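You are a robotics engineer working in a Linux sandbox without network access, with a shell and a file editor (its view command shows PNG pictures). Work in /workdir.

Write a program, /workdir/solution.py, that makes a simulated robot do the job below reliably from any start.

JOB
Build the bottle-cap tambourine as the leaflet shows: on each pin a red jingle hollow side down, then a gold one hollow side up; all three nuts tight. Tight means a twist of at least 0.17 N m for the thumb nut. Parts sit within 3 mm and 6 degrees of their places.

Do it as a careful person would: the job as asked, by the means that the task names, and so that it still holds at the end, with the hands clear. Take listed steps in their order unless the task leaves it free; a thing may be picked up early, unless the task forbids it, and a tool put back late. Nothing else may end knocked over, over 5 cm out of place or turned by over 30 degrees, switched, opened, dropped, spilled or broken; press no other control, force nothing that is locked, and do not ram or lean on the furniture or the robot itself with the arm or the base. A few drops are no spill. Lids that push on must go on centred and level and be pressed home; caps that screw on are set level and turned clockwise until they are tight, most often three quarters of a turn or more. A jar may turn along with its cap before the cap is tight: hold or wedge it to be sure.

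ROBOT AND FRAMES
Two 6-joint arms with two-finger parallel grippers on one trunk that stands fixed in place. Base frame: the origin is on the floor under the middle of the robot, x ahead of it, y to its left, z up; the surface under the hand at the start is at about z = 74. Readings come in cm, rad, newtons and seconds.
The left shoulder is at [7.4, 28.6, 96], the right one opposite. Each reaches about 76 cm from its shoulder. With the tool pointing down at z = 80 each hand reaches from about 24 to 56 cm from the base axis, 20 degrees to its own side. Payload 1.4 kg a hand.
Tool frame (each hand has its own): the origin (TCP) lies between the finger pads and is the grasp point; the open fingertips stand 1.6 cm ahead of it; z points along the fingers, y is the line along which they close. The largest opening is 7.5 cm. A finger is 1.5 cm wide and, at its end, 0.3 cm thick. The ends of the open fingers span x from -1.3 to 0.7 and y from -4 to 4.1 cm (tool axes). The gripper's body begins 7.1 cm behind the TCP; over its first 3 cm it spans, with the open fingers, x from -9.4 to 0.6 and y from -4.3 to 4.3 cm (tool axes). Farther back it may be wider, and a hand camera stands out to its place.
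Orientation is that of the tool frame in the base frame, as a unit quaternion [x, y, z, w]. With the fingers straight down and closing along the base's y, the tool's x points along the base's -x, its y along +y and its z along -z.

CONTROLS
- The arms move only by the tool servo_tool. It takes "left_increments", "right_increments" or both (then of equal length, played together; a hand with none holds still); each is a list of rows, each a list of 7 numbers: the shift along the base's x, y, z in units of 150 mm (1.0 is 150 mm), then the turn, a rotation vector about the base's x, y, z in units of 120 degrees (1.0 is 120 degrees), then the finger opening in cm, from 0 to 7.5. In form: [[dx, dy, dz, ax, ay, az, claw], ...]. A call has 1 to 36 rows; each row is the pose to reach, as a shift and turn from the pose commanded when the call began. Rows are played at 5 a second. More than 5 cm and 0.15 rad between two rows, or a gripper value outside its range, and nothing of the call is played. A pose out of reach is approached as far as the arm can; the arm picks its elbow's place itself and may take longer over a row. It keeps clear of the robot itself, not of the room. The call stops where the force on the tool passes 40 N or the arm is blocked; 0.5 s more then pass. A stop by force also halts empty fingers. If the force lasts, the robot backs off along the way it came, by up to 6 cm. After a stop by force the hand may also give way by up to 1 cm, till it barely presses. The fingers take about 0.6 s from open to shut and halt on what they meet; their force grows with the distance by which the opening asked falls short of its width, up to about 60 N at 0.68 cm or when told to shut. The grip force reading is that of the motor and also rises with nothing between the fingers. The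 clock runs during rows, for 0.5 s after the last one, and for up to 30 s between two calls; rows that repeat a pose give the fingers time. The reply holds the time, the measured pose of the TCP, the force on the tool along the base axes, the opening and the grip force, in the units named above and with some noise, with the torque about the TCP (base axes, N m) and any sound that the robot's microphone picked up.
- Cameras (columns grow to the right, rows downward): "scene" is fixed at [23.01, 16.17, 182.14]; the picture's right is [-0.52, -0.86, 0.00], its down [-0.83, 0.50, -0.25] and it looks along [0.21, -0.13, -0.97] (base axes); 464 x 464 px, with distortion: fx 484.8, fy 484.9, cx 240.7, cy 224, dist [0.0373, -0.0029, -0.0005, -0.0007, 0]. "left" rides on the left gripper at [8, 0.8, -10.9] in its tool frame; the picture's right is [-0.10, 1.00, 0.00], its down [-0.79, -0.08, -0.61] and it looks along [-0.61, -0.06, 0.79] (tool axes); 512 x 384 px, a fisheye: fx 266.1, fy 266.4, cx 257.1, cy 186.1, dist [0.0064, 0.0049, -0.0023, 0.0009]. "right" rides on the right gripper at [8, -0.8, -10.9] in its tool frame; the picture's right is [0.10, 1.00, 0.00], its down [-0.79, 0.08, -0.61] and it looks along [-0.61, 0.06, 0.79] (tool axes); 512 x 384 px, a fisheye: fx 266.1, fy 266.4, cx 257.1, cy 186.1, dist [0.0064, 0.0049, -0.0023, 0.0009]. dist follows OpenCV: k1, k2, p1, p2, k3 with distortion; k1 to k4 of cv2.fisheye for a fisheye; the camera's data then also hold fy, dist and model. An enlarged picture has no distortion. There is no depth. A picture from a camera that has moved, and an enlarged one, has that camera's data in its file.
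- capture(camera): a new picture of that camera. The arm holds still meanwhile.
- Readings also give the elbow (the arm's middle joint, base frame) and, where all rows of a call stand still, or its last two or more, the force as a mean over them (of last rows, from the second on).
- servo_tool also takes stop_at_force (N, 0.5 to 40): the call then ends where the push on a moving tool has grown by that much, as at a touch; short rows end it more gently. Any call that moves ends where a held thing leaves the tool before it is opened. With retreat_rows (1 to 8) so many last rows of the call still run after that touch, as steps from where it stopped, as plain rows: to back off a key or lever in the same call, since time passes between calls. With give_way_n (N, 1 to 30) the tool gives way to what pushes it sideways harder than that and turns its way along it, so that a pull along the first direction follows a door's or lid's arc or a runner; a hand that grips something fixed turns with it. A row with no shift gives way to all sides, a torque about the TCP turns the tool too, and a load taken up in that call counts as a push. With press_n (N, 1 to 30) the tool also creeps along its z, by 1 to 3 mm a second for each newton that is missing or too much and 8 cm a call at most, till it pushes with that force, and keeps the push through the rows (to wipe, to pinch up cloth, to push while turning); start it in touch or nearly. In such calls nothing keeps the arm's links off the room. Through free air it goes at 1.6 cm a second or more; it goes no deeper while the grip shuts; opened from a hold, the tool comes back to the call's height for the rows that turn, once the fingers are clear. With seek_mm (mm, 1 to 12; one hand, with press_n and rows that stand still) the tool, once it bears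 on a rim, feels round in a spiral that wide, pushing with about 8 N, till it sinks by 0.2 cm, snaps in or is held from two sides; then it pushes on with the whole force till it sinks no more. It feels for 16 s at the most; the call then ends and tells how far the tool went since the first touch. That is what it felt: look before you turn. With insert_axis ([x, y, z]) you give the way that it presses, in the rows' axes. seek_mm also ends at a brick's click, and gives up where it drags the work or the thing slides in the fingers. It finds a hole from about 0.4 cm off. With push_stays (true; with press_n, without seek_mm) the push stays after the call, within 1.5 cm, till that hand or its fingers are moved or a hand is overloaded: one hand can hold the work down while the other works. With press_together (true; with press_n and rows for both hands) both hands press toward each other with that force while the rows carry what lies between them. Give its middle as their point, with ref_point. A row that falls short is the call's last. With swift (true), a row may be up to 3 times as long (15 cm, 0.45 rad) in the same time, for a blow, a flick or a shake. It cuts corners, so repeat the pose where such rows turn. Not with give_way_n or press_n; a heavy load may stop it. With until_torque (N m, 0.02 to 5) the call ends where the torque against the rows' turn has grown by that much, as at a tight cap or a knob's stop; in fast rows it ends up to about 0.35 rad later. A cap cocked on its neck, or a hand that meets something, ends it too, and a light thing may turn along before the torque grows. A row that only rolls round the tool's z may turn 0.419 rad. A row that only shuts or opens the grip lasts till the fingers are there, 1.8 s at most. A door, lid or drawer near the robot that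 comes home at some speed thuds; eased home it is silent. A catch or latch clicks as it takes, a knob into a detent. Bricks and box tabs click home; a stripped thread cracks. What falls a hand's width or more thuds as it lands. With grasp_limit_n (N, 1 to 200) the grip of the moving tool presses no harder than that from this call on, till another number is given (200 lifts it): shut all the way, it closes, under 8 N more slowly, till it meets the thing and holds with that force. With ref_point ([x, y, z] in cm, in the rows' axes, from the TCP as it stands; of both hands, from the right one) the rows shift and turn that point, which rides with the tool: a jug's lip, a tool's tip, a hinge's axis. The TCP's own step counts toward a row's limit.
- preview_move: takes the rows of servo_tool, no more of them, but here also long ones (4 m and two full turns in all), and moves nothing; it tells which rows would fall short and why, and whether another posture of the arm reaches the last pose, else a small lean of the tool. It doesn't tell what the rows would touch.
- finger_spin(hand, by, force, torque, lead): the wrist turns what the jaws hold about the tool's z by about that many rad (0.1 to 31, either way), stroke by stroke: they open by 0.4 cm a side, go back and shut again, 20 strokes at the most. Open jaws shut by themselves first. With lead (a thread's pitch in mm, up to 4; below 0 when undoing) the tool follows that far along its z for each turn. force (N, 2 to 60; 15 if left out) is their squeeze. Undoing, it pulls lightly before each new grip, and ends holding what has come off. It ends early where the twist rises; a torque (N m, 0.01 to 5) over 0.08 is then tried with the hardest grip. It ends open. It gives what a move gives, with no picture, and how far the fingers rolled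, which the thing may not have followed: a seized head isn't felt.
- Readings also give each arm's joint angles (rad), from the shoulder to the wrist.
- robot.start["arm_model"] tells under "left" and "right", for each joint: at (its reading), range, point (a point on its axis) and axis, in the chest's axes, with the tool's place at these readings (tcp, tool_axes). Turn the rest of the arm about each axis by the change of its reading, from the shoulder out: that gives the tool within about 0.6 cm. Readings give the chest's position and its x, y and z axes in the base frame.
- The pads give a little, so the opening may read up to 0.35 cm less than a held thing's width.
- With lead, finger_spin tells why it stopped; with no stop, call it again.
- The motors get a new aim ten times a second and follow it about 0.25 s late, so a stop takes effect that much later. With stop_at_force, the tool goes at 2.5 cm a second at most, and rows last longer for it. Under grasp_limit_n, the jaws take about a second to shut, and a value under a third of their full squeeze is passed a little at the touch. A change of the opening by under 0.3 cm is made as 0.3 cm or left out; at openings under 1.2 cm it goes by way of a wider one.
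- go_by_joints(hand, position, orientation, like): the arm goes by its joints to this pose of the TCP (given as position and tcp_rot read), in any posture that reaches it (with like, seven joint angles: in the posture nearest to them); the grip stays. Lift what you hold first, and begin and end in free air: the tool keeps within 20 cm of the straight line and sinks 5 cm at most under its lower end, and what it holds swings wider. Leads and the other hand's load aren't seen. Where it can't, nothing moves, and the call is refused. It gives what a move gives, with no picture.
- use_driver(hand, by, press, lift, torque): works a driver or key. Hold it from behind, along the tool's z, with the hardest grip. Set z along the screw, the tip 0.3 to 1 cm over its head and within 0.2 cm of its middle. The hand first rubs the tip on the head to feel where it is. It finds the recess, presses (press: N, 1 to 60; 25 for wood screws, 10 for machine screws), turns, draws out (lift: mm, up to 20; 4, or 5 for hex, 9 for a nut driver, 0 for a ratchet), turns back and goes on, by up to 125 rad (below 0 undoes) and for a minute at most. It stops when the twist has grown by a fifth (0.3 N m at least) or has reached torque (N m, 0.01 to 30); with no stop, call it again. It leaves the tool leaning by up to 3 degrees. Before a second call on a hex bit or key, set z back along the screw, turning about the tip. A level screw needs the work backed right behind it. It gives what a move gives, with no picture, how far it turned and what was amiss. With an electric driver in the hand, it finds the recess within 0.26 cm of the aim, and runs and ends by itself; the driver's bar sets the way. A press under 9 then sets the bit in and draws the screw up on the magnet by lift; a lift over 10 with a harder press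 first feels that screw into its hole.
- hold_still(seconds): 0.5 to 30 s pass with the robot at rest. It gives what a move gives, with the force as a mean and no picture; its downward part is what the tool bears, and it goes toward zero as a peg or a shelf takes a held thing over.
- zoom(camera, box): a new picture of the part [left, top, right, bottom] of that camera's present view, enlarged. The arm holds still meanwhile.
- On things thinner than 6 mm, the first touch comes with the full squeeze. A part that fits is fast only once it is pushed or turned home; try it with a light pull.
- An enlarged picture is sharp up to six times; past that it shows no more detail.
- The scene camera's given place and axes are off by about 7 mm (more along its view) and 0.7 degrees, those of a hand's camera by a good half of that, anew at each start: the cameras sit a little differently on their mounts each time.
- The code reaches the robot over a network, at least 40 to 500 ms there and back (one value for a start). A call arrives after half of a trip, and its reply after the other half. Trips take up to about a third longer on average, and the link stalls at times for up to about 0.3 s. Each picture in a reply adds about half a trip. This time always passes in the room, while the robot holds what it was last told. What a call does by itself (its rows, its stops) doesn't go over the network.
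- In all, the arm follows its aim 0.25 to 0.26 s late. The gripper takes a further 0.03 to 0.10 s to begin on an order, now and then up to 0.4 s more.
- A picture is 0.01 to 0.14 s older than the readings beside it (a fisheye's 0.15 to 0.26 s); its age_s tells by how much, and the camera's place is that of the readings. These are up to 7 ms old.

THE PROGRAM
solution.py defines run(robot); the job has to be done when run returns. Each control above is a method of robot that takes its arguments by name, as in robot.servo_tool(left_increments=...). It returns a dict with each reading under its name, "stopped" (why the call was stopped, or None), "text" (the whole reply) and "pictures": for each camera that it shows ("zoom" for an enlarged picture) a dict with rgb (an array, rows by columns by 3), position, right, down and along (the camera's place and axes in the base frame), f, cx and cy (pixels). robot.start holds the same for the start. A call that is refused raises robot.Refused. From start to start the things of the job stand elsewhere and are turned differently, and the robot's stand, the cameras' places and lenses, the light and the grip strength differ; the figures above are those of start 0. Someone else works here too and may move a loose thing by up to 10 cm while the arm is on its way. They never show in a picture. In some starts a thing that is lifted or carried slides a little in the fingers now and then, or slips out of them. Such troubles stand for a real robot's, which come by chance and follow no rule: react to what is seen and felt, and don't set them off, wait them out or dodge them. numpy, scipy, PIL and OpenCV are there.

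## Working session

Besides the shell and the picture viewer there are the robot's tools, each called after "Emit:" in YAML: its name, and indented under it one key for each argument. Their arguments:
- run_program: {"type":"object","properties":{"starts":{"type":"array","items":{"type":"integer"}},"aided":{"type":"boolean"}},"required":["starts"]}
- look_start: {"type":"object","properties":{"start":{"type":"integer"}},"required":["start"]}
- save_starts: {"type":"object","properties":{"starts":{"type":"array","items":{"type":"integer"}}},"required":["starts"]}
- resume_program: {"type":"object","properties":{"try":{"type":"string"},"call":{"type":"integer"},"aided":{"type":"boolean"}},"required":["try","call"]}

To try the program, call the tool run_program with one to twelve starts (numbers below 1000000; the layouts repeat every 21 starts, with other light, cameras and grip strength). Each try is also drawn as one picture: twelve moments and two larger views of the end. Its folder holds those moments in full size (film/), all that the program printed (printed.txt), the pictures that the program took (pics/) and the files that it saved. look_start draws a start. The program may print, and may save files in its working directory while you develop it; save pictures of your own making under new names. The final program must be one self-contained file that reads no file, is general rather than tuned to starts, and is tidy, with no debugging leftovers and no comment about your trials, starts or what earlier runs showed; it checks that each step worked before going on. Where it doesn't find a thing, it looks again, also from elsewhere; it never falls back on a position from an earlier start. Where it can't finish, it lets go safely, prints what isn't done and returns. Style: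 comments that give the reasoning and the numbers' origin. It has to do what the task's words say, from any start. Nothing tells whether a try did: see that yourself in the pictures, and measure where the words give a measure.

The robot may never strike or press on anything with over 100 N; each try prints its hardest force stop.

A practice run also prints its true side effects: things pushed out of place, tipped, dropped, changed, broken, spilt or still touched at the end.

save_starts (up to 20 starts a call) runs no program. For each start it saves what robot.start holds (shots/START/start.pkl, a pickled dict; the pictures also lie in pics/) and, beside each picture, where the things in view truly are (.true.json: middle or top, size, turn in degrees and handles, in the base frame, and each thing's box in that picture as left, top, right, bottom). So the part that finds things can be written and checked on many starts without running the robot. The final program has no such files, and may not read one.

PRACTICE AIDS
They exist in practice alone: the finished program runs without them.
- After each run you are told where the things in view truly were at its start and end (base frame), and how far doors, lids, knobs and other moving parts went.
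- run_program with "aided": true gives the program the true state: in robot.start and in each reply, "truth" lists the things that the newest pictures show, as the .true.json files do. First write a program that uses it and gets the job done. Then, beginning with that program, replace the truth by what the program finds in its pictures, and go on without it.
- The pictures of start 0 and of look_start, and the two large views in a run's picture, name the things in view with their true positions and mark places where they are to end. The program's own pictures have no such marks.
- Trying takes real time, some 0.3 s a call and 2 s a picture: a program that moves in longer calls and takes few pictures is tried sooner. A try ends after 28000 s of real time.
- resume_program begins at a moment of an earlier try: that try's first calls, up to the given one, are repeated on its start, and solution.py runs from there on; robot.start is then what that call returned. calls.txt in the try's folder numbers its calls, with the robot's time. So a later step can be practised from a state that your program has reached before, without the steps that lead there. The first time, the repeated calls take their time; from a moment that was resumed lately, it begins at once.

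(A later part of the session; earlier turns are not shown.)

Emit:
run_program:
  starts: [149,150,151,152,153,154,155,156,157,158,159,160]

```text
start 149: the program ran to its end; ended at 1822 s after 814 calls; force stops 0; side effects: none; picture: runs/039_start149/film.png
truly, at the start (base frame, cm): pinned hoop middle [47.2, 4.2, 76.6], turned -81.0 degrees; teal hoop middle [49.8, 28.9, 75.9], turned -91.0 degrees; red jingle middle [48.5, -14.8, 76.5], turned -88.0 degrees; gold jingle middle [54.1, -14.6, 77.0], turned -88.0 degrees; red jingle middle [48.7, -20.0, 76.5], turned -65.0 degrees; gold jingle middle [54.3, -19.8, 77.0], turned -65.0 degrees; red jingle middle [48.9, -25.2, 76.5], turned -42.0 degrees; gold jingle middle [54.5, -25.0, 77.0], turned -42.0 degrees; red jingle middle [49.1, -30.4, 76.5], turned -19.0 degrees; gold jingle middle [54.7, -30.2, 77.0], turned -19.0 degrees; red jingle middle [49.3, -35.6, 76.5], turned 4.0 degrees; gold jingle middle [54.9, -35.4, 77.0], turned 4.0 degrees; spacer bead middle [34.3, 26.6, 75.1], turned 158.0 degrees; spacer bead middle [47.6, 43.1, 75.1], turned 81.0 degrees; spacer bead middle [31.4, -3.7, 75.1], turned -160.0 degrees; thumb nut middle [68.5, -33.6, 74.4], turned -40.0 degrees
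truly, at the end (base frame, cm): pinned hoop middle [42.4, -2.4, 76.6], turned 153.0 degrees; teal hoop middle [42.4, -2.3, 77.5], turned 108.0 degrees; red jingle middle [35.0, 1.3, 75.2], turned 156.0 degrees; gold jingle middle [35.0, 1.3, 75.9], turned 159.0 degrees; red jingle middle [34.5, -5.0, 75.2], turned -170.0 degrees; gold jingle middle [34.5, -5.0, 75.9], turned -35.0 degrees; red jingle middle [45.0, -10.3, 75.2], turned -122.0 degrees; gold jingle middle [45.1, -10.3, 75.9], turned -124.0 degrees; red jingle middle [50.0, -6.1, 75.2], turned -95.0 degrees; gold jingle middle [49.9, -6.2, 75.9], turned -95.0 degrees; red jingle middle [46.2, 4.9, 75.2], turned -69.0 degrees; gold jingle middle [46.2, 4.9, 75.9], turned -69.0 degrees; spacer bead middle [38.7, -9.8, 76.0], turned 8.0 degrees; spacer bead middle [50.3, 0.2, 76.0], turned -128.0 degrees; spacer bead middle [39.8, 5.4, 76.0], turned 68.0 degrees; thumb nut middle [50.3, 0.2, 78.4], turned -100.0 degrees
Trouble: stopped in row 9 (right hand): the held thing left the tool; the commanded pose is now the measured one
The tambourine is built, with all three nuts tight.

start 150: the program ran to its end; ended at 2660 s after 1325 calls; force stops 0; side effects: none; picture: runs/039_start150/film.png
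truly, at the start (base frame, cm): pinned hoop middle [55.8, 6.4, 76.6], turned 96.0 degrees; teal hoop middle [46.5, 32.8, 75.9], turned -88.0 degrees; red jingle middle [41.0, -10.3, 76.5], turned -88.0 degrees; gold jingle middle [46.6, -10.2, 77.0], turned -88.0 degrees; red jingle middle [41.2, -15.5, 76.5], turned -65.0 degrees; gold jingle middle [46.8, -15.4, 77.0], turned -65.0 degrees; red jingle middle [41.3, -20.7, 76.5], turned -42.0 degrees; gold jingle middle [46.9, -20.6, 77.0], turned -42.0 degrees; red jingle middle [41.5, -25.9, 76.5], turned -19.0 degrees; gold jingle middle [47.0, -25.8, 77.0], turned -19.0 degrees; red jingle middle [41.6, -31.1, 76.5], turned 4.0 degrees; gold jingle middle [47.2, -31.0, 77.0], turned 4.0 degrees; spacer bead middle [41.8, 14.2, 75.1], turned -58.0 degrees; spacer bead middle [36.4, 10.9, 75.1], turned 178.0 degrees; spacer bead middle [30.6, 45.2, 75.1], turned 145.0 degrees; thumb nut middle [28.5, -18.2, 74.4], turned -94.0 degrees
truly, at the end (base frame, cm): pinned hoop middle [33.2, 1.7, 76.6], turned -76.0 degrees; teal hoop middle [33.3, 1.8, 77.5], turned 14.0 degrees; red jingle middle [35.4, -6.3, 75.2], turned 117.0 degrees; gold jingle middle [35.4, -6.3, 75.9], turned 122.0 degrees; red jingle middle [40.4, -2.5, 75.2], turned 156.0 degrees; gold jingle middle [40.4, -2.5, 75.9], turned 163.0 degrees; red jingle middle [37.5, 9.0, 75.2], turned 174.0 degrees; gold jingle middle [37.5, 9.0, 75.9], turned 178.0 degrees; red jingle middle [31.2, 9.9, 75.2], turned -158.0 degrees; gold jingle middle [31.2, 9.9, 75.9], turned -158.0 degrees; red jingle middle [25.1, -0.4, 75.2], turned -130.0 degrees; gold jingle middle [25.1, -0.4, 75.9], turned 54.0 degrees; spacer bead middle [41.3, 3.6, 76.0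], turned 122.0 degrees; spacer bead middle [28.9, -5.4, 76.0], turned -77.0 degrees; spacer bead middle [26.1, 6.0, 76.0], turned -101.0 degrees; thumb nut middle [41.3, 3.7, 78.4], turned 176.0 degrees
Trouble: stopped in row 9 (left hand): the held thing left the tool; the commanded pose is now the measured one
Trouble: the teal hoop does not go over the bolts
Trouble: the teal hoop does not go over the bolts
Trouble: stopped in row 1 (left hand): the held thing left the tool; the commanded pose is now the measured one
Trouble: the teal hoop does not go over the bolts
Trouble: the teal hoop does not go over the bolts
Trouble: the bolt's end is not in sight
The tambourine is built, with all three nuts tight.

start 151: the program ran to its end; ended at 1919 s after 930 calls; force stops 0; side effects: none; picture: runs/039_start151/film.png
truly, at the start (base frame, cm): pinned hoop middle [48.1, 12.4, 76.6], turned 8.0 degrees; teal hoop middle [50.9, 38.2, 75.9], turned -105.0 degrees; red jingle middle [46.5, -12.5, 76.5], turned -83.0 degrees; gold jingle middle [52.1, -11.9, 77.0], turned -83.0 degrees; red jingle middle [47.1, -17.7, 76.5], turned -60.0 degrees; gold jingle middle [52.7, -17.0, 77.0], turned -60.0 degrees; red jingle middle [47.7, -22.9, 76.5], turned -37.0 degrees; gold jingle middle [53.3, -22.2, 77.0], turned -37.0 degrees; red jingle middle [48.3, -28.0, 76.5], turned -14.0 degrees; gold jingle middle [53.9, -27.4, 77.0], turned -14.0 degrees; red jingle middle [48.9, -33.2, 76.5], turned 9.0 degrees; gold jingle middle [54.5, -32.5, 77.0], turned 9.0 degrees; spacer bead middle [27.8, 33.4, 75.1], turned -11.0 degrees; spacer bead middle [32.9, 22.7, 75.1], turned 77.0 degrees; spacer bead middle [32.9, 0.6, 75.1], turned 95.0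 degrees; thumb nut middle [47.5, -44.4, 74.4], turned 165.0 degrees
truly, at the end (base frame, cm): pinned hoop middle [37.8, 1.2, 76.6], turned 149.0 degrees; teal hoop middle [37.8, 1.2, 77.5], turned -31.0 degrees; red jingle middle [30.5, 5.5, 75.2], turned 73.0 degrees; gold jingle middle [30.5, 5.5, 75.9], turned 77.0 degrees; red jingle middle [29.6, -0.8, 75.2], turned 54.0 degrees; gold jingle middle [29.6, -0.8, 75.9], turned 111.0 degrees; red jingle middle [39.9, -6.9, 75.2], turned 150.0 degrees; gold jingle middle [39.7, -6.8, 75.9], turned 150.0 degrees; red jingle middle [44.9, -3.2, 75.2], turned -50.0 degrees; gold jingle middle [44.8, -3.2, 75.9], turned 179.0 degrees; red jingle middle [41.9, 8.4, 75.2], turned -166.0 degrees; gold jingle middle [41.9, 8.4, 75.9], turned -166.0 degrees; spacer bead middle [45.8, 3.2, 76.0], turned 73.0 degrees; spacer bead middle [33.5, -5.9, 76.0], turned -157.0 degrees; spacer bead middle [35.8, 9.3, 76.0], turned -133.0 degrees; thumb nut middle [33.5, -6.0, 78.4], turned -13.0 degrees
Trouble: stopped in row 14 (right hand): the held thing left the tool; the commanded pose is now the measured one
Trouble: no red jingle lies at [ 35. -15.]
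The tambourine is built, with all three nuts tight.

start 152: the program ran to its end; ended at 1650 s after 793 calls; force stops 0; side effects: none; picture: runs/039_start152/film.png
truly, at the start (base frame, cm): pinned hoop middle [52.7, 5.6, 76.6], turned 111.0 degrees; teal hoop middle [54.3, 31.6, 75.9], turned -97.0 degrees; red jingle middle [44.3, -18.7, 76.5], turned -114.0 degrees; gold jingle middle [49.4, -21.0, 77.0], turned -114.0 degrees; red jingle middle [42.2, -23.5, 76.5], turned -91.0 degrees; gold jingle middle [47.3, -25.8, 77.0], turned -91.0 degrees; red jingle middle [40.0, -28.2, 76.5], turned -68.0 degrees; gold jingle middle [45.1, -30.5, 77.0], turned -68.0 degrees; red jingle middle [37.9, -32.9, 76.5], turned -45.0 degrees; gold jingle middle [43.0, -35.2, 77.0], turned -45.0 degrees; red jingle middle [35.7, -37.7, 76.5], turned -22.0 degrees; gold jingle middle [40.8, -40.0, 77.0], turned -22.0 degrees; spacer bead middle [31.7, 13.5, 75.1], turned 80.0 degrees; spacer bead middle [32.6, 2.9, 75.1], turned -74.0 degrees; spacer bead middle [37.3, 26.7, 75.1], turned 40.0 degrees; thumb nut middle [53.7, -47.5, 74.4], turned 44.0 degrees
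truly, at the end (base frame, cm): pinned hoop middle [39.6, -3.4, 76.6], turned -90.0 degrees; teal hoop middle [39.7, -3.4, 77.5], turned 0.0 degrees; red jingle middle [39.6, -11.8, 75.2], turned 68.0 degrees; gold jingle middle [39.6, -11.8, 75.9], turned 74.0 degrees; red jingle middle [45.5, -9.4, 75.2], turned 98.0 degrees; gold jingle middle [45.5, -9.4, 75.9], turned 98.0 degrees; red jingle middle [45.6, 2.5, 75.2], turned 112.0 degrees; gold jingle middle [45.6, 2.5, 75.9], turned 117.0 degrees; red jingle middle [39.5, 4.8, 75.2], turned 140.0 degrees; gold jingle middle [39.5, 4.8, 75.9], turned 144.0 degrees; red jingle middle [31.2, -3.4, 75.2], turned -164.0 degrees; gold jingle middle [31.2, -3.3, 75.9], turned -177.0 degrees; spacer bead middle [47.9, -3.5, 76.0], turned -136.0 degrees; spacer bead middle [33.6, -9.2, 76.0], turned 92.0 degrees; spacer bead middle [33.8, 2.5, 76.0], turned 157.0 degrees; thumb nut middle [33.7, -9.3, 78.4], turned -157.0 degrees
The tambourine is built, with all three nuts tight.

start 153: the program ran to its end; ended at 1822 s after 848 calls; force stops 0; side effects: none; picture: runs/039_start153/film.png
truly, at the start (base frame, cm): pinned hoop middle [53.2, 0.0, 76.6], turned 90.0 degrees; teal hoop middle [45.4, 25.5, 75.9], turned -61.0 degrees; red jingle middle [39.3, -21.0, 76.5], turned -89.0 degrees; gold jingle middle [44.9, -21.0, 77.0], turned -89.0 degrees; red jingle middle [39.4, -26.2, 76.5], turned -66.0 degrees; gold jingle middle [45.0, -26.2, 77.0], turned -66.0 degrees; red jingle middle [39.4, -31.4, 76.5], turned -43.0 degrees; gold jingle middle [45.0, -31.4, 77.0], turned -43.0 degrees; red jingle middle [39.5, -36.6, 76.5], turned -20.0 degrees; gold jingle middle [45.1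, -36.6, 77.0], turned -20.0 degrees; red jingle middle [39.6, -41.8, 76.5], turned 3.0 degrees; gold jingle middle [45.2, -41.8, 77.0], turned 3.0 degrees; spacer bead middle [37.5, -0.7, 75.1], turned 148.0 degrees; spacer bead middle [28.4, 12.0, 75.1], turned -65.0 degrees; spacer bead middle [27.7, 44.9, 75.1], turned 78.0 degrees; thumb nut middle [31.8, -15.2, 74.4], turned -144.0 degrees
truly, at the end (base frame, cm): pinned hoop middle [41.9, -3.9, 76.6], turned -82.0 degrees; teal hoop middle [42.0, -3.9, 77.5], turned 98.0 degrees; red jingle middle [43.1, -12.2, 75.2], turned 123.0 degrees; gold jingle middle [48.6, -9.0, 75.9], turned 127.0 degrees; red jingle middle [48.6, -9.0, 75.2], turned 158.0 degrees; gold jingle middle [43.1, -12.2, 75.9], turned 156.0 degrees; red jingle middle [47.0, 2.8, 75.2], turned 177.0 degrees; gold jingle middle [47.0, 2.7, 75.9], turned 177.0 degrees; red jingle middle [40.7, 4.2, 75.2], turned -159.0 degrees; gold jingle middle [40.7, 4.2, 75.9], turned -159.0 degrees; red jingle middle [33.6, -5.2, 75.2], turned -123.0 degrees; gold jingle middle [33.7, -5.2, 75.9], turned -123.0 degrees; spacer bead middle [36.8, -10.5, 76.0], turned -24.0 degrees; spacer bead middle [50.1, -2.9, 76.0], turned 112.0 degrees; spacer bead middle [35.3, 1.2, 76.0], turned 177.0 degrees; thumb nut middle [35.3, 1.1, 78.4], turned -126.0 degrees
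Trouble: no gold jingle stands at [30. -7.]
Trouble: no bead stands at [30.  0.]
The tambourine is built, with all three nuts tight.

start 154: the program ran to its end; ended at 1662 s after 817 calls; force stops 0; side effects: none; picture: runs/039_start154/film.png
truly, at the start (base frame, cm): pinned hoop middle [43.4, -4.0, 76.6], turned 0.0 degrees; teal hoop middle [36.8, 26.0, 75.9], turned -90.0 degrees; red jingle middle [39.0, -27.0, 76.5], turned -101.0 degrees; gold jingle middle [44.5, -28.1, 77.0], turned -101.0 degrees; red jingle middle [38.0, -32.1, 76.5], turned -78.0 degrees; gold jingle middle [43.5, -33.2, 77.0], turned -78.0 degrees; red jingle middle [37.0, -37.2, 76.5], turned -55.0 degrees; gold jingle middle [42.5, -38.3, 77.0], turned -55.0 degrees; red jingle middle [35.9, -42.3, 76.5], turned -32.0 degrees; gold jingle middle [41.4, -43.4, 77.0], turned -32.0 degrees; red jingle middle [34.9, -47.4, 76.5], turned -9.0 degrees; gold jingle middle [40.4, -48.5, 77.0], turned -9.0 degrees; spacer bead middle [27.3, 3.1, 75.1], turned 46.0 degrees; spacer bead middle [25.3, 11.1, 75.1], turned -53.0 degrees; spacer bead middle [21.1, 8.1, 75.1], turned -74.0 degrees; thumb nut middle [28.3, -15.2, 74.4], turned -66.0 degrees
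truly, at the end (base frame, cm): pinned hoop middle [39.7, -4.9, 76.6], turned 146.0 degrees; teal hoop middle [39.7, -4.9, 77.5], turned 12.0 degrees; red jingle middle [32.7, -0.4, 75.2], turned 70.0 degrees; gold jingle middle [32.7, -0.4, 75.9], turned 75.0 degrees; red jingle middle [31.5, -6.6, 75.2], turned 112.0 degrees; gold jingle middle [31.5, -6.7, 75.9], turned 108.0 degrees; red jingle middle [41.3, -13.2, 75.2], turned 151.0 degrees; gold jingle middle [41.3, -13.2, 75.9], turned 151.0 degrees; red jingle middle [46.6, -9.7, 75.2], turned -180.0 degrees; gold jingle middle [46.6, -9.7, 75.9], turned -180.0 degrees; red jingle middle [44.3, 2.0, 75.2], turned -167.0 degrees; gold jingle middle [44.3, 2.0, 75.9], turned -176.0 degrees; spacer bead middle [38.1, 3.3, 76.0], turned 149.0 degrees; spacer bead middle [35.0, -11.8, 76.0], turned 100.0 degrees; spacer bead middle [47.8, -3.4, 76.0], turned 92.0 degrees; thumb nut middle [47.8, -3.3, 78.4], turned -174.0 degrees
Trouble: stopped in row 15 (right hand): the held thing left the tool; the commanded pose is now the measured one
The tambourine is built, with all three nuts tight.

start 155: the program ran to its end; ended at 2307 s after 1005 calls; force stops 0; side effects: none; picture: runs/039_start155/film.png
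truly, at the start (base frame, cm): pinned hoop middle [42.0, 7.8, 76.6], turned 166.0 degrees; teal hoop middle [50.3, 34.9, 75.9], turned -80.0 degrees; red jingle middle [46.9, -16.9, 76.5], turned -84.0 degrees; gold jingle middle [52.4, -16.3, 77.0], turned -84.0 degrees; red jingle middle [47.4, -22.1, 76.5], turned -61.0 degrees; gold jingle middle [53.0, -21.5, 77.0], turned -61.0 degrees; red jingle middle [48.0, -27.3, 76.5], turned -38.0 degrees; gold jingle middle [53.6, -26.7, 77.0], turned -38.0 degrees; red jingle middle [48.6, -32.4, 76.5], turned -15.0 degrees; gold jingle middle [54.1, -31.8, 77.0], turned -15.0 degrees; red jingle middle [49.1, -37.6, 76.5], turned 8.0 degrees; gold jingle middle [54.7, -37.0, 77.0], turned 8.0 degrees; spacer bead middle [40.7, 51.4, 75.1], turned -64.0 degrees; spacer bead middle [31.0, 35.6, 75.1], turned -162.0 degrees; spacer bead middle [57.9, 6.5, 75.1], turned -142.0 degrees; thumb nut middle [38.0, -26.5, 74.4], turned -45.0 degrees
truly, at the end (base frame, cm): pinned hoop middle [38.6, 0.8, 76.6], turned -72.0 degrees; teal hoop middle [38.6, 0.9, 77.5], turned 17.0 degrees; red jingle middle [41.1, -7.2, 75.2], turned 67.0 degrees; gold jingle middle [41.1, -7.2, 75.9], turned 67.0 degrees; red jingle middle [45.9, -3.1, 75.2], turned 91.0 degrees; gold jingle middle [45.9, -3.1, 75.9], turned 91.0 degrees; red jingle middle [42.3, 8.3, 75.2], turned 108.0 degrees; gold jingle middle [42.3, 8.2, 75.9], turned -50.0 degrees; red jingle middle [35.9, 8.7, 75.2], turned 141.0 degrees; gold jingle middle [35.9, 8.7, 75.9], turned 141.0 degrees; red jingle middle [30.7, -1.8, 75.2], turned 126.0 degrees; gold jingle middle [30.7, -1.8, 75.9], turned -179.0 degrees; spacer bead middle [46.5, 3.4, 76.0], turned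 -104.0 degrees; spacer bead middle [34.8, -6.5, 76.0], turned -33.0 degrees; thumb nut middle [46.5, 3.3, 78.4], turned -144.0 degrees; thumb nut middle [34.8, -6.5, 78.4], turned 121.0 degrees
Trouble: stopped in row 17 (right hand): the held thing left the tool; the commanded pose is now the measured one
Trouble: stopped in row 5 (left hand): the held thing left the tool; the commanded pose is now the measured one
Trouble: stopped in row 13 (right hand): the held thing left the tool; the commanded pose is now the measured one
Trouble: stopped in row 4 (left hand): the held thing left the tool; the commanded pose is now the measured one
The tambourine is built, with all three nuts tight.

start 156: the program ran to its end; ended at 1412 s after 730 calls; force stops 0; side effects: none; picture: runs/039_start156/film.png
truly, at the start (base frame, cm): pinned hoop middle [50.5, 5.1, 76.6], turned -87.0 degrees; teal hoop middle [57.4, 38.0, 75.9], turned -47.0 degrees; red jingle middle [56.6, -12.2, 76.5], turned -117.0 degrees; gold jingle middle [61.6, -14.7, 77.0], turned -117.0 degrees; red jingle middle [54.3, -16.8, 76.5], turned -94.0 degrees; gold jingle middle [59.3, -19.4, 77.0], turned -94.0 degrees; red jingle middle [51.9, -21.4, 76.5], turned -71.0 degrees; gold jingle middle [56.9, -24.0, 77.0], turned -71.0 degrees; red jingle middle [49.6, -26.1, 76.5], turned -48.0 degrees; gold jingle middle [54.5, -28.6, 77.0], turned -48.0 degrees; red jingle middle [47.2, -30.7, 76.5], turned -25.0 degrees; gold jingle middle [52.2, -33.3, 77.0], turned -25.0 degrees; spacer bead middle [60.4, 19.7, 75.1], turned -166.0 degrees; spacer bead middle [35.3, 20.7, 75.1], turned 42.0 degrees; spacer bead middle [36.1, 13.8, 75.1], turned 164.0 degrees; thumb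 nut middle [49.4, -45.2, 74.4], turned 145.0 degrees
truly, at the end (base frame, cm): pinned hoop middle [41.0, -1.8, 76.6], turned 154.0 degrees; teal hoop middle [40.9, -1.7, 77.5], turned 154.0 degrees; red jingle middle [33.4, 1.8, 75.2], turned 134.0 degrees; red jingle middle [33.0, -4.5, 75.2], turned 167.0 degrees; gold jingle middle [33.0, -4.5, 75.9], turned 164.0 degrees; red jingle middle [43.7, -9.8, 75.2], turned -100.0 degrees; gold jingle middle [43.7, -9.7, 75.9], turned -154.0 degrees; red jingle middle [48.5, -5.5, 75.2], turned -126.0 degrees; gold jingle middle [48.5, -5.5, 75.9], turned -121.0 degrees; red jingle middle [44.5, 5.6, 75.2], turned -96.0 degrees; gold jingle middle [44.5, 5.6, 75.9], turned -90.0 degrees; spacer bead middle [48.8, 0.9, 76.0], turned 49.0 degrees; spacer bead middle [37.3, -9.3, 76.0], turned -79.0 degrees; spacer bead middle [38.2, 6.1, 76.0], turned 25.0 degrees; thumb nut middle [37.4, -9.3, 78.4], turned -44.0 degrees; thumb nut middle [48.8, 0.9, 78.4], turned -129.0 degrees
The tambourine is built, with all three nuts tight.

start 157: the program ran to its end; ended at 1439 s after 747 calls; force stops 0; side effects: none; picture: runs/039_start157/film.png
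truly, at the start (base frame, cm): pinned hoop middle [48.2, 12.6, 76.6], turned -168.0 degrees; teal hoop middle [47.8, 41.0, 75.9], turned -73.0 degrees; red jingle middle [37.2, -11.8, 76.5], turned -71.0 degrees; gold jingle middle [42.5, -10.0, 77.0], turned -71.0 degrees; red jingle middle [38.8, -16.7, 76.5], turned -48.0 degrees; gold jingle middle [44.1, -14.9, 77.0], turned -48.0 degrees; red jingle middle [40.5, -21.6, 76.5], turned -25.0 degrees; gold jingle middle [45.8, -19.8, 77.0], turned -25.0 degrees; red jingle middle [42.1, -26.5, 76.5], turned -2.0 degrees; gold jingle middle [47.4, -24.8, 77.0], turned -2.0 degrees; red jingle middle [43.8, -31.5, 76.5], turned 21.0 degrees; gold jingle middle [49.1, -29.7, 77.0], turned 21.0 degrees; spacer bead middle [30.3, 34.0, 75.1], turned 30.0 degrees; spacer bead middle [29.3, 55.0, 75.1], turned 86.0 degrees; spacer bead middle [29.9, 26.8, 75.1], turned -124.0 degrees; thumb nut middle [28.0, -5.8, 74.4], turned 156.0 degrees
truly, at the end (base frame, cm): pinned hoop middle [37.0, 1.1, 76.6], turned -69.0 degrees; teal hoop middle [37.0, 1.2, 77.5], turned -24.0 degrees; red jingle middle [40.0, -6.7, 75.2], turned 49.0 degrees; gold jingle middle [40.0, -6.6, 75.9], turned 54.0 degrees; red jingle middle [44.6, -2.3, 75.2], turned 72.0 degrees; gold jingle middle [44.6, -2.3, 75.9], turned 72.0 degrees; red jingle middle [40.3, 8.8, 75.2], turned 98.0 degrees; gold jingle middle [40.3, 8.8, 75.9], turned 96.0 degrees; red jingle middle [34.0, 8.8, 75.2], turned 133.0 degrees; gold jingle middle [34.0, 8.8, 75.9], turned 130.0 degrees; red jingle middle [29.3, -2.0, 75.2], turned 178.0 degrees; gold jingle middle [29.2, -1.8, 75.9], turned 175.0 degrees; spacer bead middle [44.6, 4.1, 76.0], turned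 72.0 degrees; spacer bead middle [33.6, -6.5, 76.0], turned -53.0 degrees; thumb nut middle [44.7, 4.1, 78.4], turned 81.0 degrees; thumb nut middle [33.6, -6.5, 78.4], turned -44.0 degrees
The tambourine is built, with all three nuts tight.

start 158: the program ran to its end; ended at 1616 s after 806 calls; force stops 1, the hardest at 40 N; side effects: none; picture: runs/039_start158/film.png
truly, at the start (base frame, cm): pinned hoop middle [52.9, -0.2, 76.6], turned 94.0 degrees; teal hoop middle [42.9, 24.0, 75.9], turned -94.0 degrees; red jingle middle [55.1, -16.7, 76.5], turned -98.0 degrees; gold jingle middle [60.6, -17.5, 77.0], turned -98.0 degrees; red jingle middle [54.4, -21.9, 76.5], turned -75.0 degrees; gold jingle middle [59.9, -22.6, 77.0], turned -75.0 degrees; red jingle middle [53.7, -27.0, 76.5], turned -52.0 degrees; gold jingle middle [59.2, -27.8, 77.0], turned -52.0 degrees; red jingle middle [53.0, -32.2, 76.5], turned -29.0 degrees; gold jingle middle [58.5, -32.9, 77.0], turned -29.0 degrees; red jingle middle [52.3, -37.3, 76.5], turned -6.0 degrees; gold jingle middle [57.8, -38.1, 77.0], turned -6.0 degrees; spacer bead middle [28.5, 41.1, 75.1], turned 44.0 degrees; spacer bead middle [31.6, 49.5, 75.1], turned 88.0 degrees; spacer bead middle [40.0, 39.1, 75.1], turned 78.0 degrees; thumb nut middle [31.1, -16.8, 74.4], turned 163.0 degrees
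truly, at the end (base frame, cm): pinned hoop middle [44.3, -5.5, 76.6], turned 10.0 degrees; teal hoop middle [44.3, -5.4, 77.5], turned 145.0 degrees; red jingle middle [52.6, -4.2, 75.2], turned -159.0 degrees; gold jingle middle [52.6, -4.2, 75.9], turned -150.0 degrees; red jingle middle [49.2, 1.2, 75.2], turned -126.0 degrees; gold jingle middle [49.2, 1.2, 75.9], turned -126.0 degrees; red jingle middle [37.5, -0.6, 75.2], turned -108.0 degrees; gold jingle middle [37.5, -0.6, 75.9], turned -108.0 degrees; red jingle middle [36.1, -7.0, 75.2], turned -87.0 degrees; gold jingle middle [36.1, -7.0, 75.9], turned -87.0 degrees; red jingle middle [45.8, -13.8, 75.2], turned -51.0 degrees; gold jingle middle [45.8, -13.8, 75.9], turned -51.0 degrees; spacer bead middle [43.0, 2.7, 76.0], turned -111.0 degrees; spacer bead middle [39.5, -12.2, 76.0], turned -109.0 degrees; spacer bead middle [51.0, -10.3, 76.0], turned -54.0 degrees; thumb nut middle [36.8, -14.0, 74.4], turned 59.0 degrees
Trouble: stopped in row 1 (left hand): the force on the tool passed its limit at 40 N (the readings are from after the stop); the commanded pose is now the measured one
Trouble: stopped in row 8 (right hand): the held thing left the tool; the commanded pose is now the measured one
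Trouble: no hand reaches the nut at [ 36. -14.]
Trouble: no hand reaches the nut at [ 36. -14.]
Trouble: no hand reaches the nut at [ 36. -14.]
Trouble: no hand reaches the nut at [ 36. -14.]
Trouble: no hand reaches the nut at [ 36. -14.]
Trouble: no hand reaches the nut at [ 36. -14.]
Trouble: no hand reaches the nut at [ 36. -14.]
Trouble: no hand reaches the nut at [ 36. -14.]
Not done: a nut; tightening a nut; a nut; tightening a nut

start 159: the program ran to its end; ended at 1710 s after 863 calls; force stops 0; side effects: none; picture: runs/039_start159/film.png
truly, at the start (base frame, cm): pinned hoop middle [54.0, 1.6, 76.6], turned -92.0 degrees; teal hoop middle [61.2, 29.4, 75.9], turned -86.0 degrees; red jingle middle [49.9, -19.1, 76.5], turned -65.0 degrees; gold jingle middle [55.0, -16.7, 77.0], turned -65.0 degrees; red jingle middle [52.2, -23.8, 76.5], turned -42.0 degrees; gold jingle middle [57.2, -21.4, 77.0], turned -42.0 degrees; red jingle middle [54.4, -28.5, 76.5], turned -19.0 degrees; gold jingle middle [59.4, -26.1, 77.0], turned -19.0 degrees; red jingle middle [56.6, -33.2, 76.5], turned 4.0 degrees; gold jingle middle [61.7, -30.8, 77.0], turned 4.0 degrees; red jingle middle [58.9, -37.9, 76.5], turned 27.0 degrees; gold jingle middle [63.9, -35.5, 77.0], turned 27.0 degrees; spacer bead middle [45.3, 28.3, 75.1], turned -90.0 degrees; spacer bead middle [37.6, 31.9, 75.1], turned 87.0 degrees; spacer bead middle [34.7, 22.6, 75.1], turned 139.0 degrees; thumb nut middle [37.4, -13.0, 74.4], turned -124.0 degrees
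truly, at the end (base frame, cm): pinned hoop middle [39.6, -4.5, 76.6], turned 146.0 degrees; teal hoop middle [39.6, -4.4, 77.5], turned 145.0 degrees; red jingle middle [32.7, 0.3, 75.2], turned -170.0 degrees; gold jingle middle [32.7, 0.3, 75.9], turned -168.0 degrees; red jingle middle [31.3, -6.0, 75.2], turned -140.0 degrees; gold jingle middle [31.4, -5.9, 75.9], turned -130.0 degrees; red jingle middle [41.1, -12.8, 75.2], turned -159.0 degrees; gold jingle middle [41.1, -12.8, 75.9], turned -101.0 degrees; red jingle middle [46.4, -9.4, 75.2], turned -67.0 degrees; gold jingle middle [46.4, -9.3, 75.9], turned -73.0 degrees; red jingle middle [44.4, 2.3, 75.2], turned -37.0 degrees; gold jingle middle [44.3, 2.3, 75.9], turned -42.0 degrees; spacer bead middle [34.9, -11.3, 76.0], turned 114.0 degrees; spacer bead middle [47.7, -3.0, 76.0], turned -79.0 degrees; spacer bead middle [38.1, 3.7, 76.0], turned -5.0 degrees; thumb nut middle [38.1, 3.6, 78.4], turned -163.0 degrees
Trouble: the hoop is not where it was
Trouble: no nut stands at [35. 15.]
The tambourine is built, with all three nuts tight.

start 160: the program ran to its end; ended at 1604 s after 751 calls; force stops 0; side effects: none; picture: runs/039_start160/film.png
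truly, at the start (base frame, cm): pinned hoop middle [48.6, 0.6, 76.6], turned -91.0 degrees; teal hoop middle [47.6, 25.9, 75.9], turned -116.0 degrees; red jingle middle [45.4, -15.1, 76.5], turned -94.0 degrees; gold jingle middle [51.0, -15.5, 77.0], turned -94.0 degrees; red jingle middle [45.1, -20.3, 76.5], turned -71.0 degrees; gold jingle middle [50.7, -20.6, 77.0], turned -71.0 degrees; red jingle middle [44.8, -25.5, 76.5], turned -48.0 degrees; gold jingle middle [50.4, -25.8, 77.0], turned -48.0 degrees; red jingle middle [44.4, -30.7, 76.5], turned -25.0 degrees; gold jingle middle [50.0, -31.0, 77.0], turned -25.0 degrees; red jingle middle [44.1, -35.8, 76.5], turned -2.0 degrees; gold jingle middle [49.7, -36.2, 77.0], turned -2.0 degrees; spacer bead middle [31.4, 32.9, 75.1], turned -91.0 degrees; spacer bead middle [27.6, 40.6, 75.1], turned -84.0 degrees; spacer bead middle [33.6, -3.6, 75.1], turned 38.0 degrees; thumb nut middle [34.5, 9.2, 74.4], turned 88.0 degrees
truly, at the end (base frame, cm): pinned hoop middle [40.4, -2.3, 76.6], turned 146.0 degrees; teal hoop middle [40.3, -2.3, 77.5], turned 101.0 degrees; red jingle middle [33.3, 2.3, 75.2], turned 153.0 degrees; red jingle middle [32.1, -4.0, 75.2], turned -176.0 degrees; gold jingle middle [32.1, -4.0, 75.9], turned -174.0 degrees; red jingle middle [41.9, -10.5, 75.2], turned 168.0 degrees; gold jingle middle [41.9, -10.6, 75.9], turned -134.0 degrees; red jingle middle [47.3, -7.1, 75.2], turned -99.0 degrees; gold jingle middle [47.3, -7.1, 75.9], turned -99.0 degrees; red jingle middle [45.0, 4.5, 75.2], turned -68.0 degrees; gold jingle middle [45.0, 4.5, 75.9], turned -68.0 degrees; spacer bead middle [35.7, -9.3, 76.0], turned 104.0 degrees; spacer bead middle [48.4, -0.8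, 76.0], turned 89.0 degrees; spacer bead middle [38.8, 5.8, 76.0], turned -90.0 degrees; thumb nut middle [38.7, 5.8, 78.4], turned -15.0 degrees; thumb nut middle [48.5, -0.7, 78.4], turned 114.0 degrees
The tambourine is built, with all three nuts tight.
```

```bash
cd /workdir; cat tmp/fp.py; ./py tmp/fp.py 400 4 149:-1 150:-1 151:-1 152:-1 153:-1 154:-1 155:-1 156:-1 157:-1 158:-1 159:-1 160:-1; ls runs/039_start158 | head; ls runs/039_start158/pics | tail -5
```

```text
"""fp.py size cols run:name,name ... : montage of saved pictures of a run."""
import sys,glob,cv2,numpy as np
size,cols=int(sys.argv[1]),int(sys.argv[2]); ims=[]
for a in sys.argv[3:]:
    r,cs=a.split(':'); d=sorted(glob.glob('/workdir/runs/*_start'+r))[-1]
    fs=sorted(glob.glob(d+'/pics/*.png'),key=lambda f:int(f.split('/')[-1].split('_')[0]))
    for c in cs.split(','):
        f=fs[int(c)] if c[0]=='-' else glob.glob(d+'/pics/%03d_*.png'%int(c))[0]
        im=cv2.imread(f); s=size/max(im.shape[:2]); im=cv2.resize(im,None,fx=s,fy=s,interpolation=cv2.INTER_AREA)
        cv2.putText(im,r+':'+f.split('/')[-1][:-4],(3,14),0,0.5,(0,255,0),1); ims.append(im)
h=max(i.shape[0] for i in ims); M=np.zeros((h*((len(ims)+cols-1)//cols),size*cols,3),np.uint8)
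for k,i in enumerate(ims): M[k//cols*h:k//cols*h+i.shape[0],k%cols*size:k%cols*size+i.shape[1]]=i
cv2.imwrite('/workdir/tmp/m.png',M)
calls.txt
film
film.png
pics
printed.txt
solution.py
863_zoom.png
865_zoom.json
865_zoom.png
867_zoom.json
867_zoom.png
```

View /workdir/tmp/m.png

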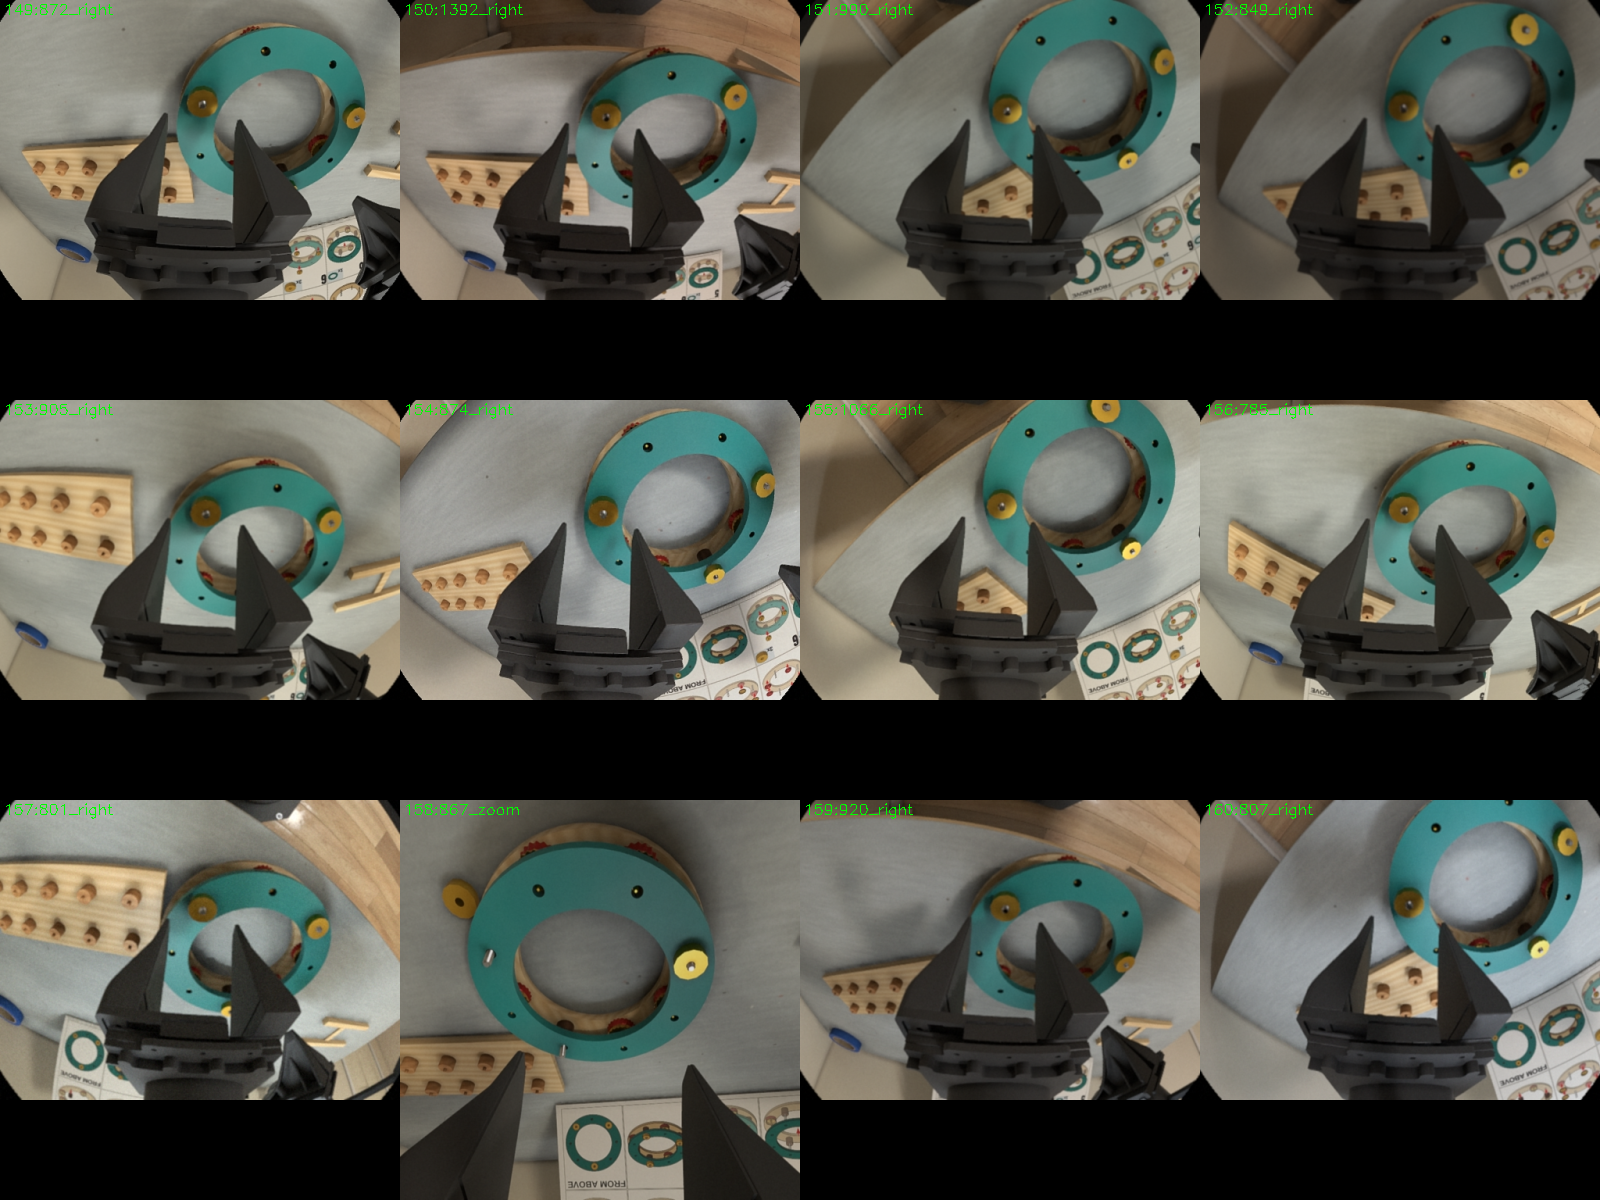

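```bash
cd /workdir; ls runs | tail -15; wc -l src/*.py; cat runs/039_start158/printed.txt; ls runs/039_start158 runs/039_start158/film
```

```text
038_start213
038_start214
038_start215
039_start149
039_start150
039_start151
039_start152
039_start153
039_start154
039_start155
039_start156
039_start157
039_start158
039_start159
039_start160
   119 src/10_base.py
   448 src/20_vision.py
   337 src/30_arm.py
    56 src/35_calibration.py
    57 src/38_room.py
   377 src/40_bench.py
   697 src/50_job.py
  2091 total
Trouble: stopped in row 1 (left hand): the force on the tool passed its limit at 40 N (the readings are from after the stop); the commanded pose is now the measured one
Trouble: stopped in row 8 (right hand): the held thing left the tool; the commanded pose is now the measured one
Trouble: no hand reaches the nut at [ 36. -14.]
Trouble: no hand reaches the nut at [ 36. -14.]
Trouble: no hand reaches the nut at [ 36. -14.]
Trouble: no hand reaches the nut at [ 36. -14.]
Trouble: no hand reaches the nut at [ 36. -14.]
Trouble: no hand reaches the nut at [ 36. -14.]
Trouble: no hand reaches the nut at [ 36. -14.]
Trouble: no hand reaches the nut at [ 36. -14.]
Not done: a nut; tightening a nut; a nut; tightening a nut
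runs/039_start158:
calls.txt
film
film.png
pics
printed.txt
solution.py

runs/039_start158/film:
00_0s.png
01_58s.png
02_108s.png
03_180s.png
04_250s.png
05_398s.png
06_553s.png
07_809s.png
08_946s.png
09_1165s.png
10_1365s.png
11_1616s.png
```

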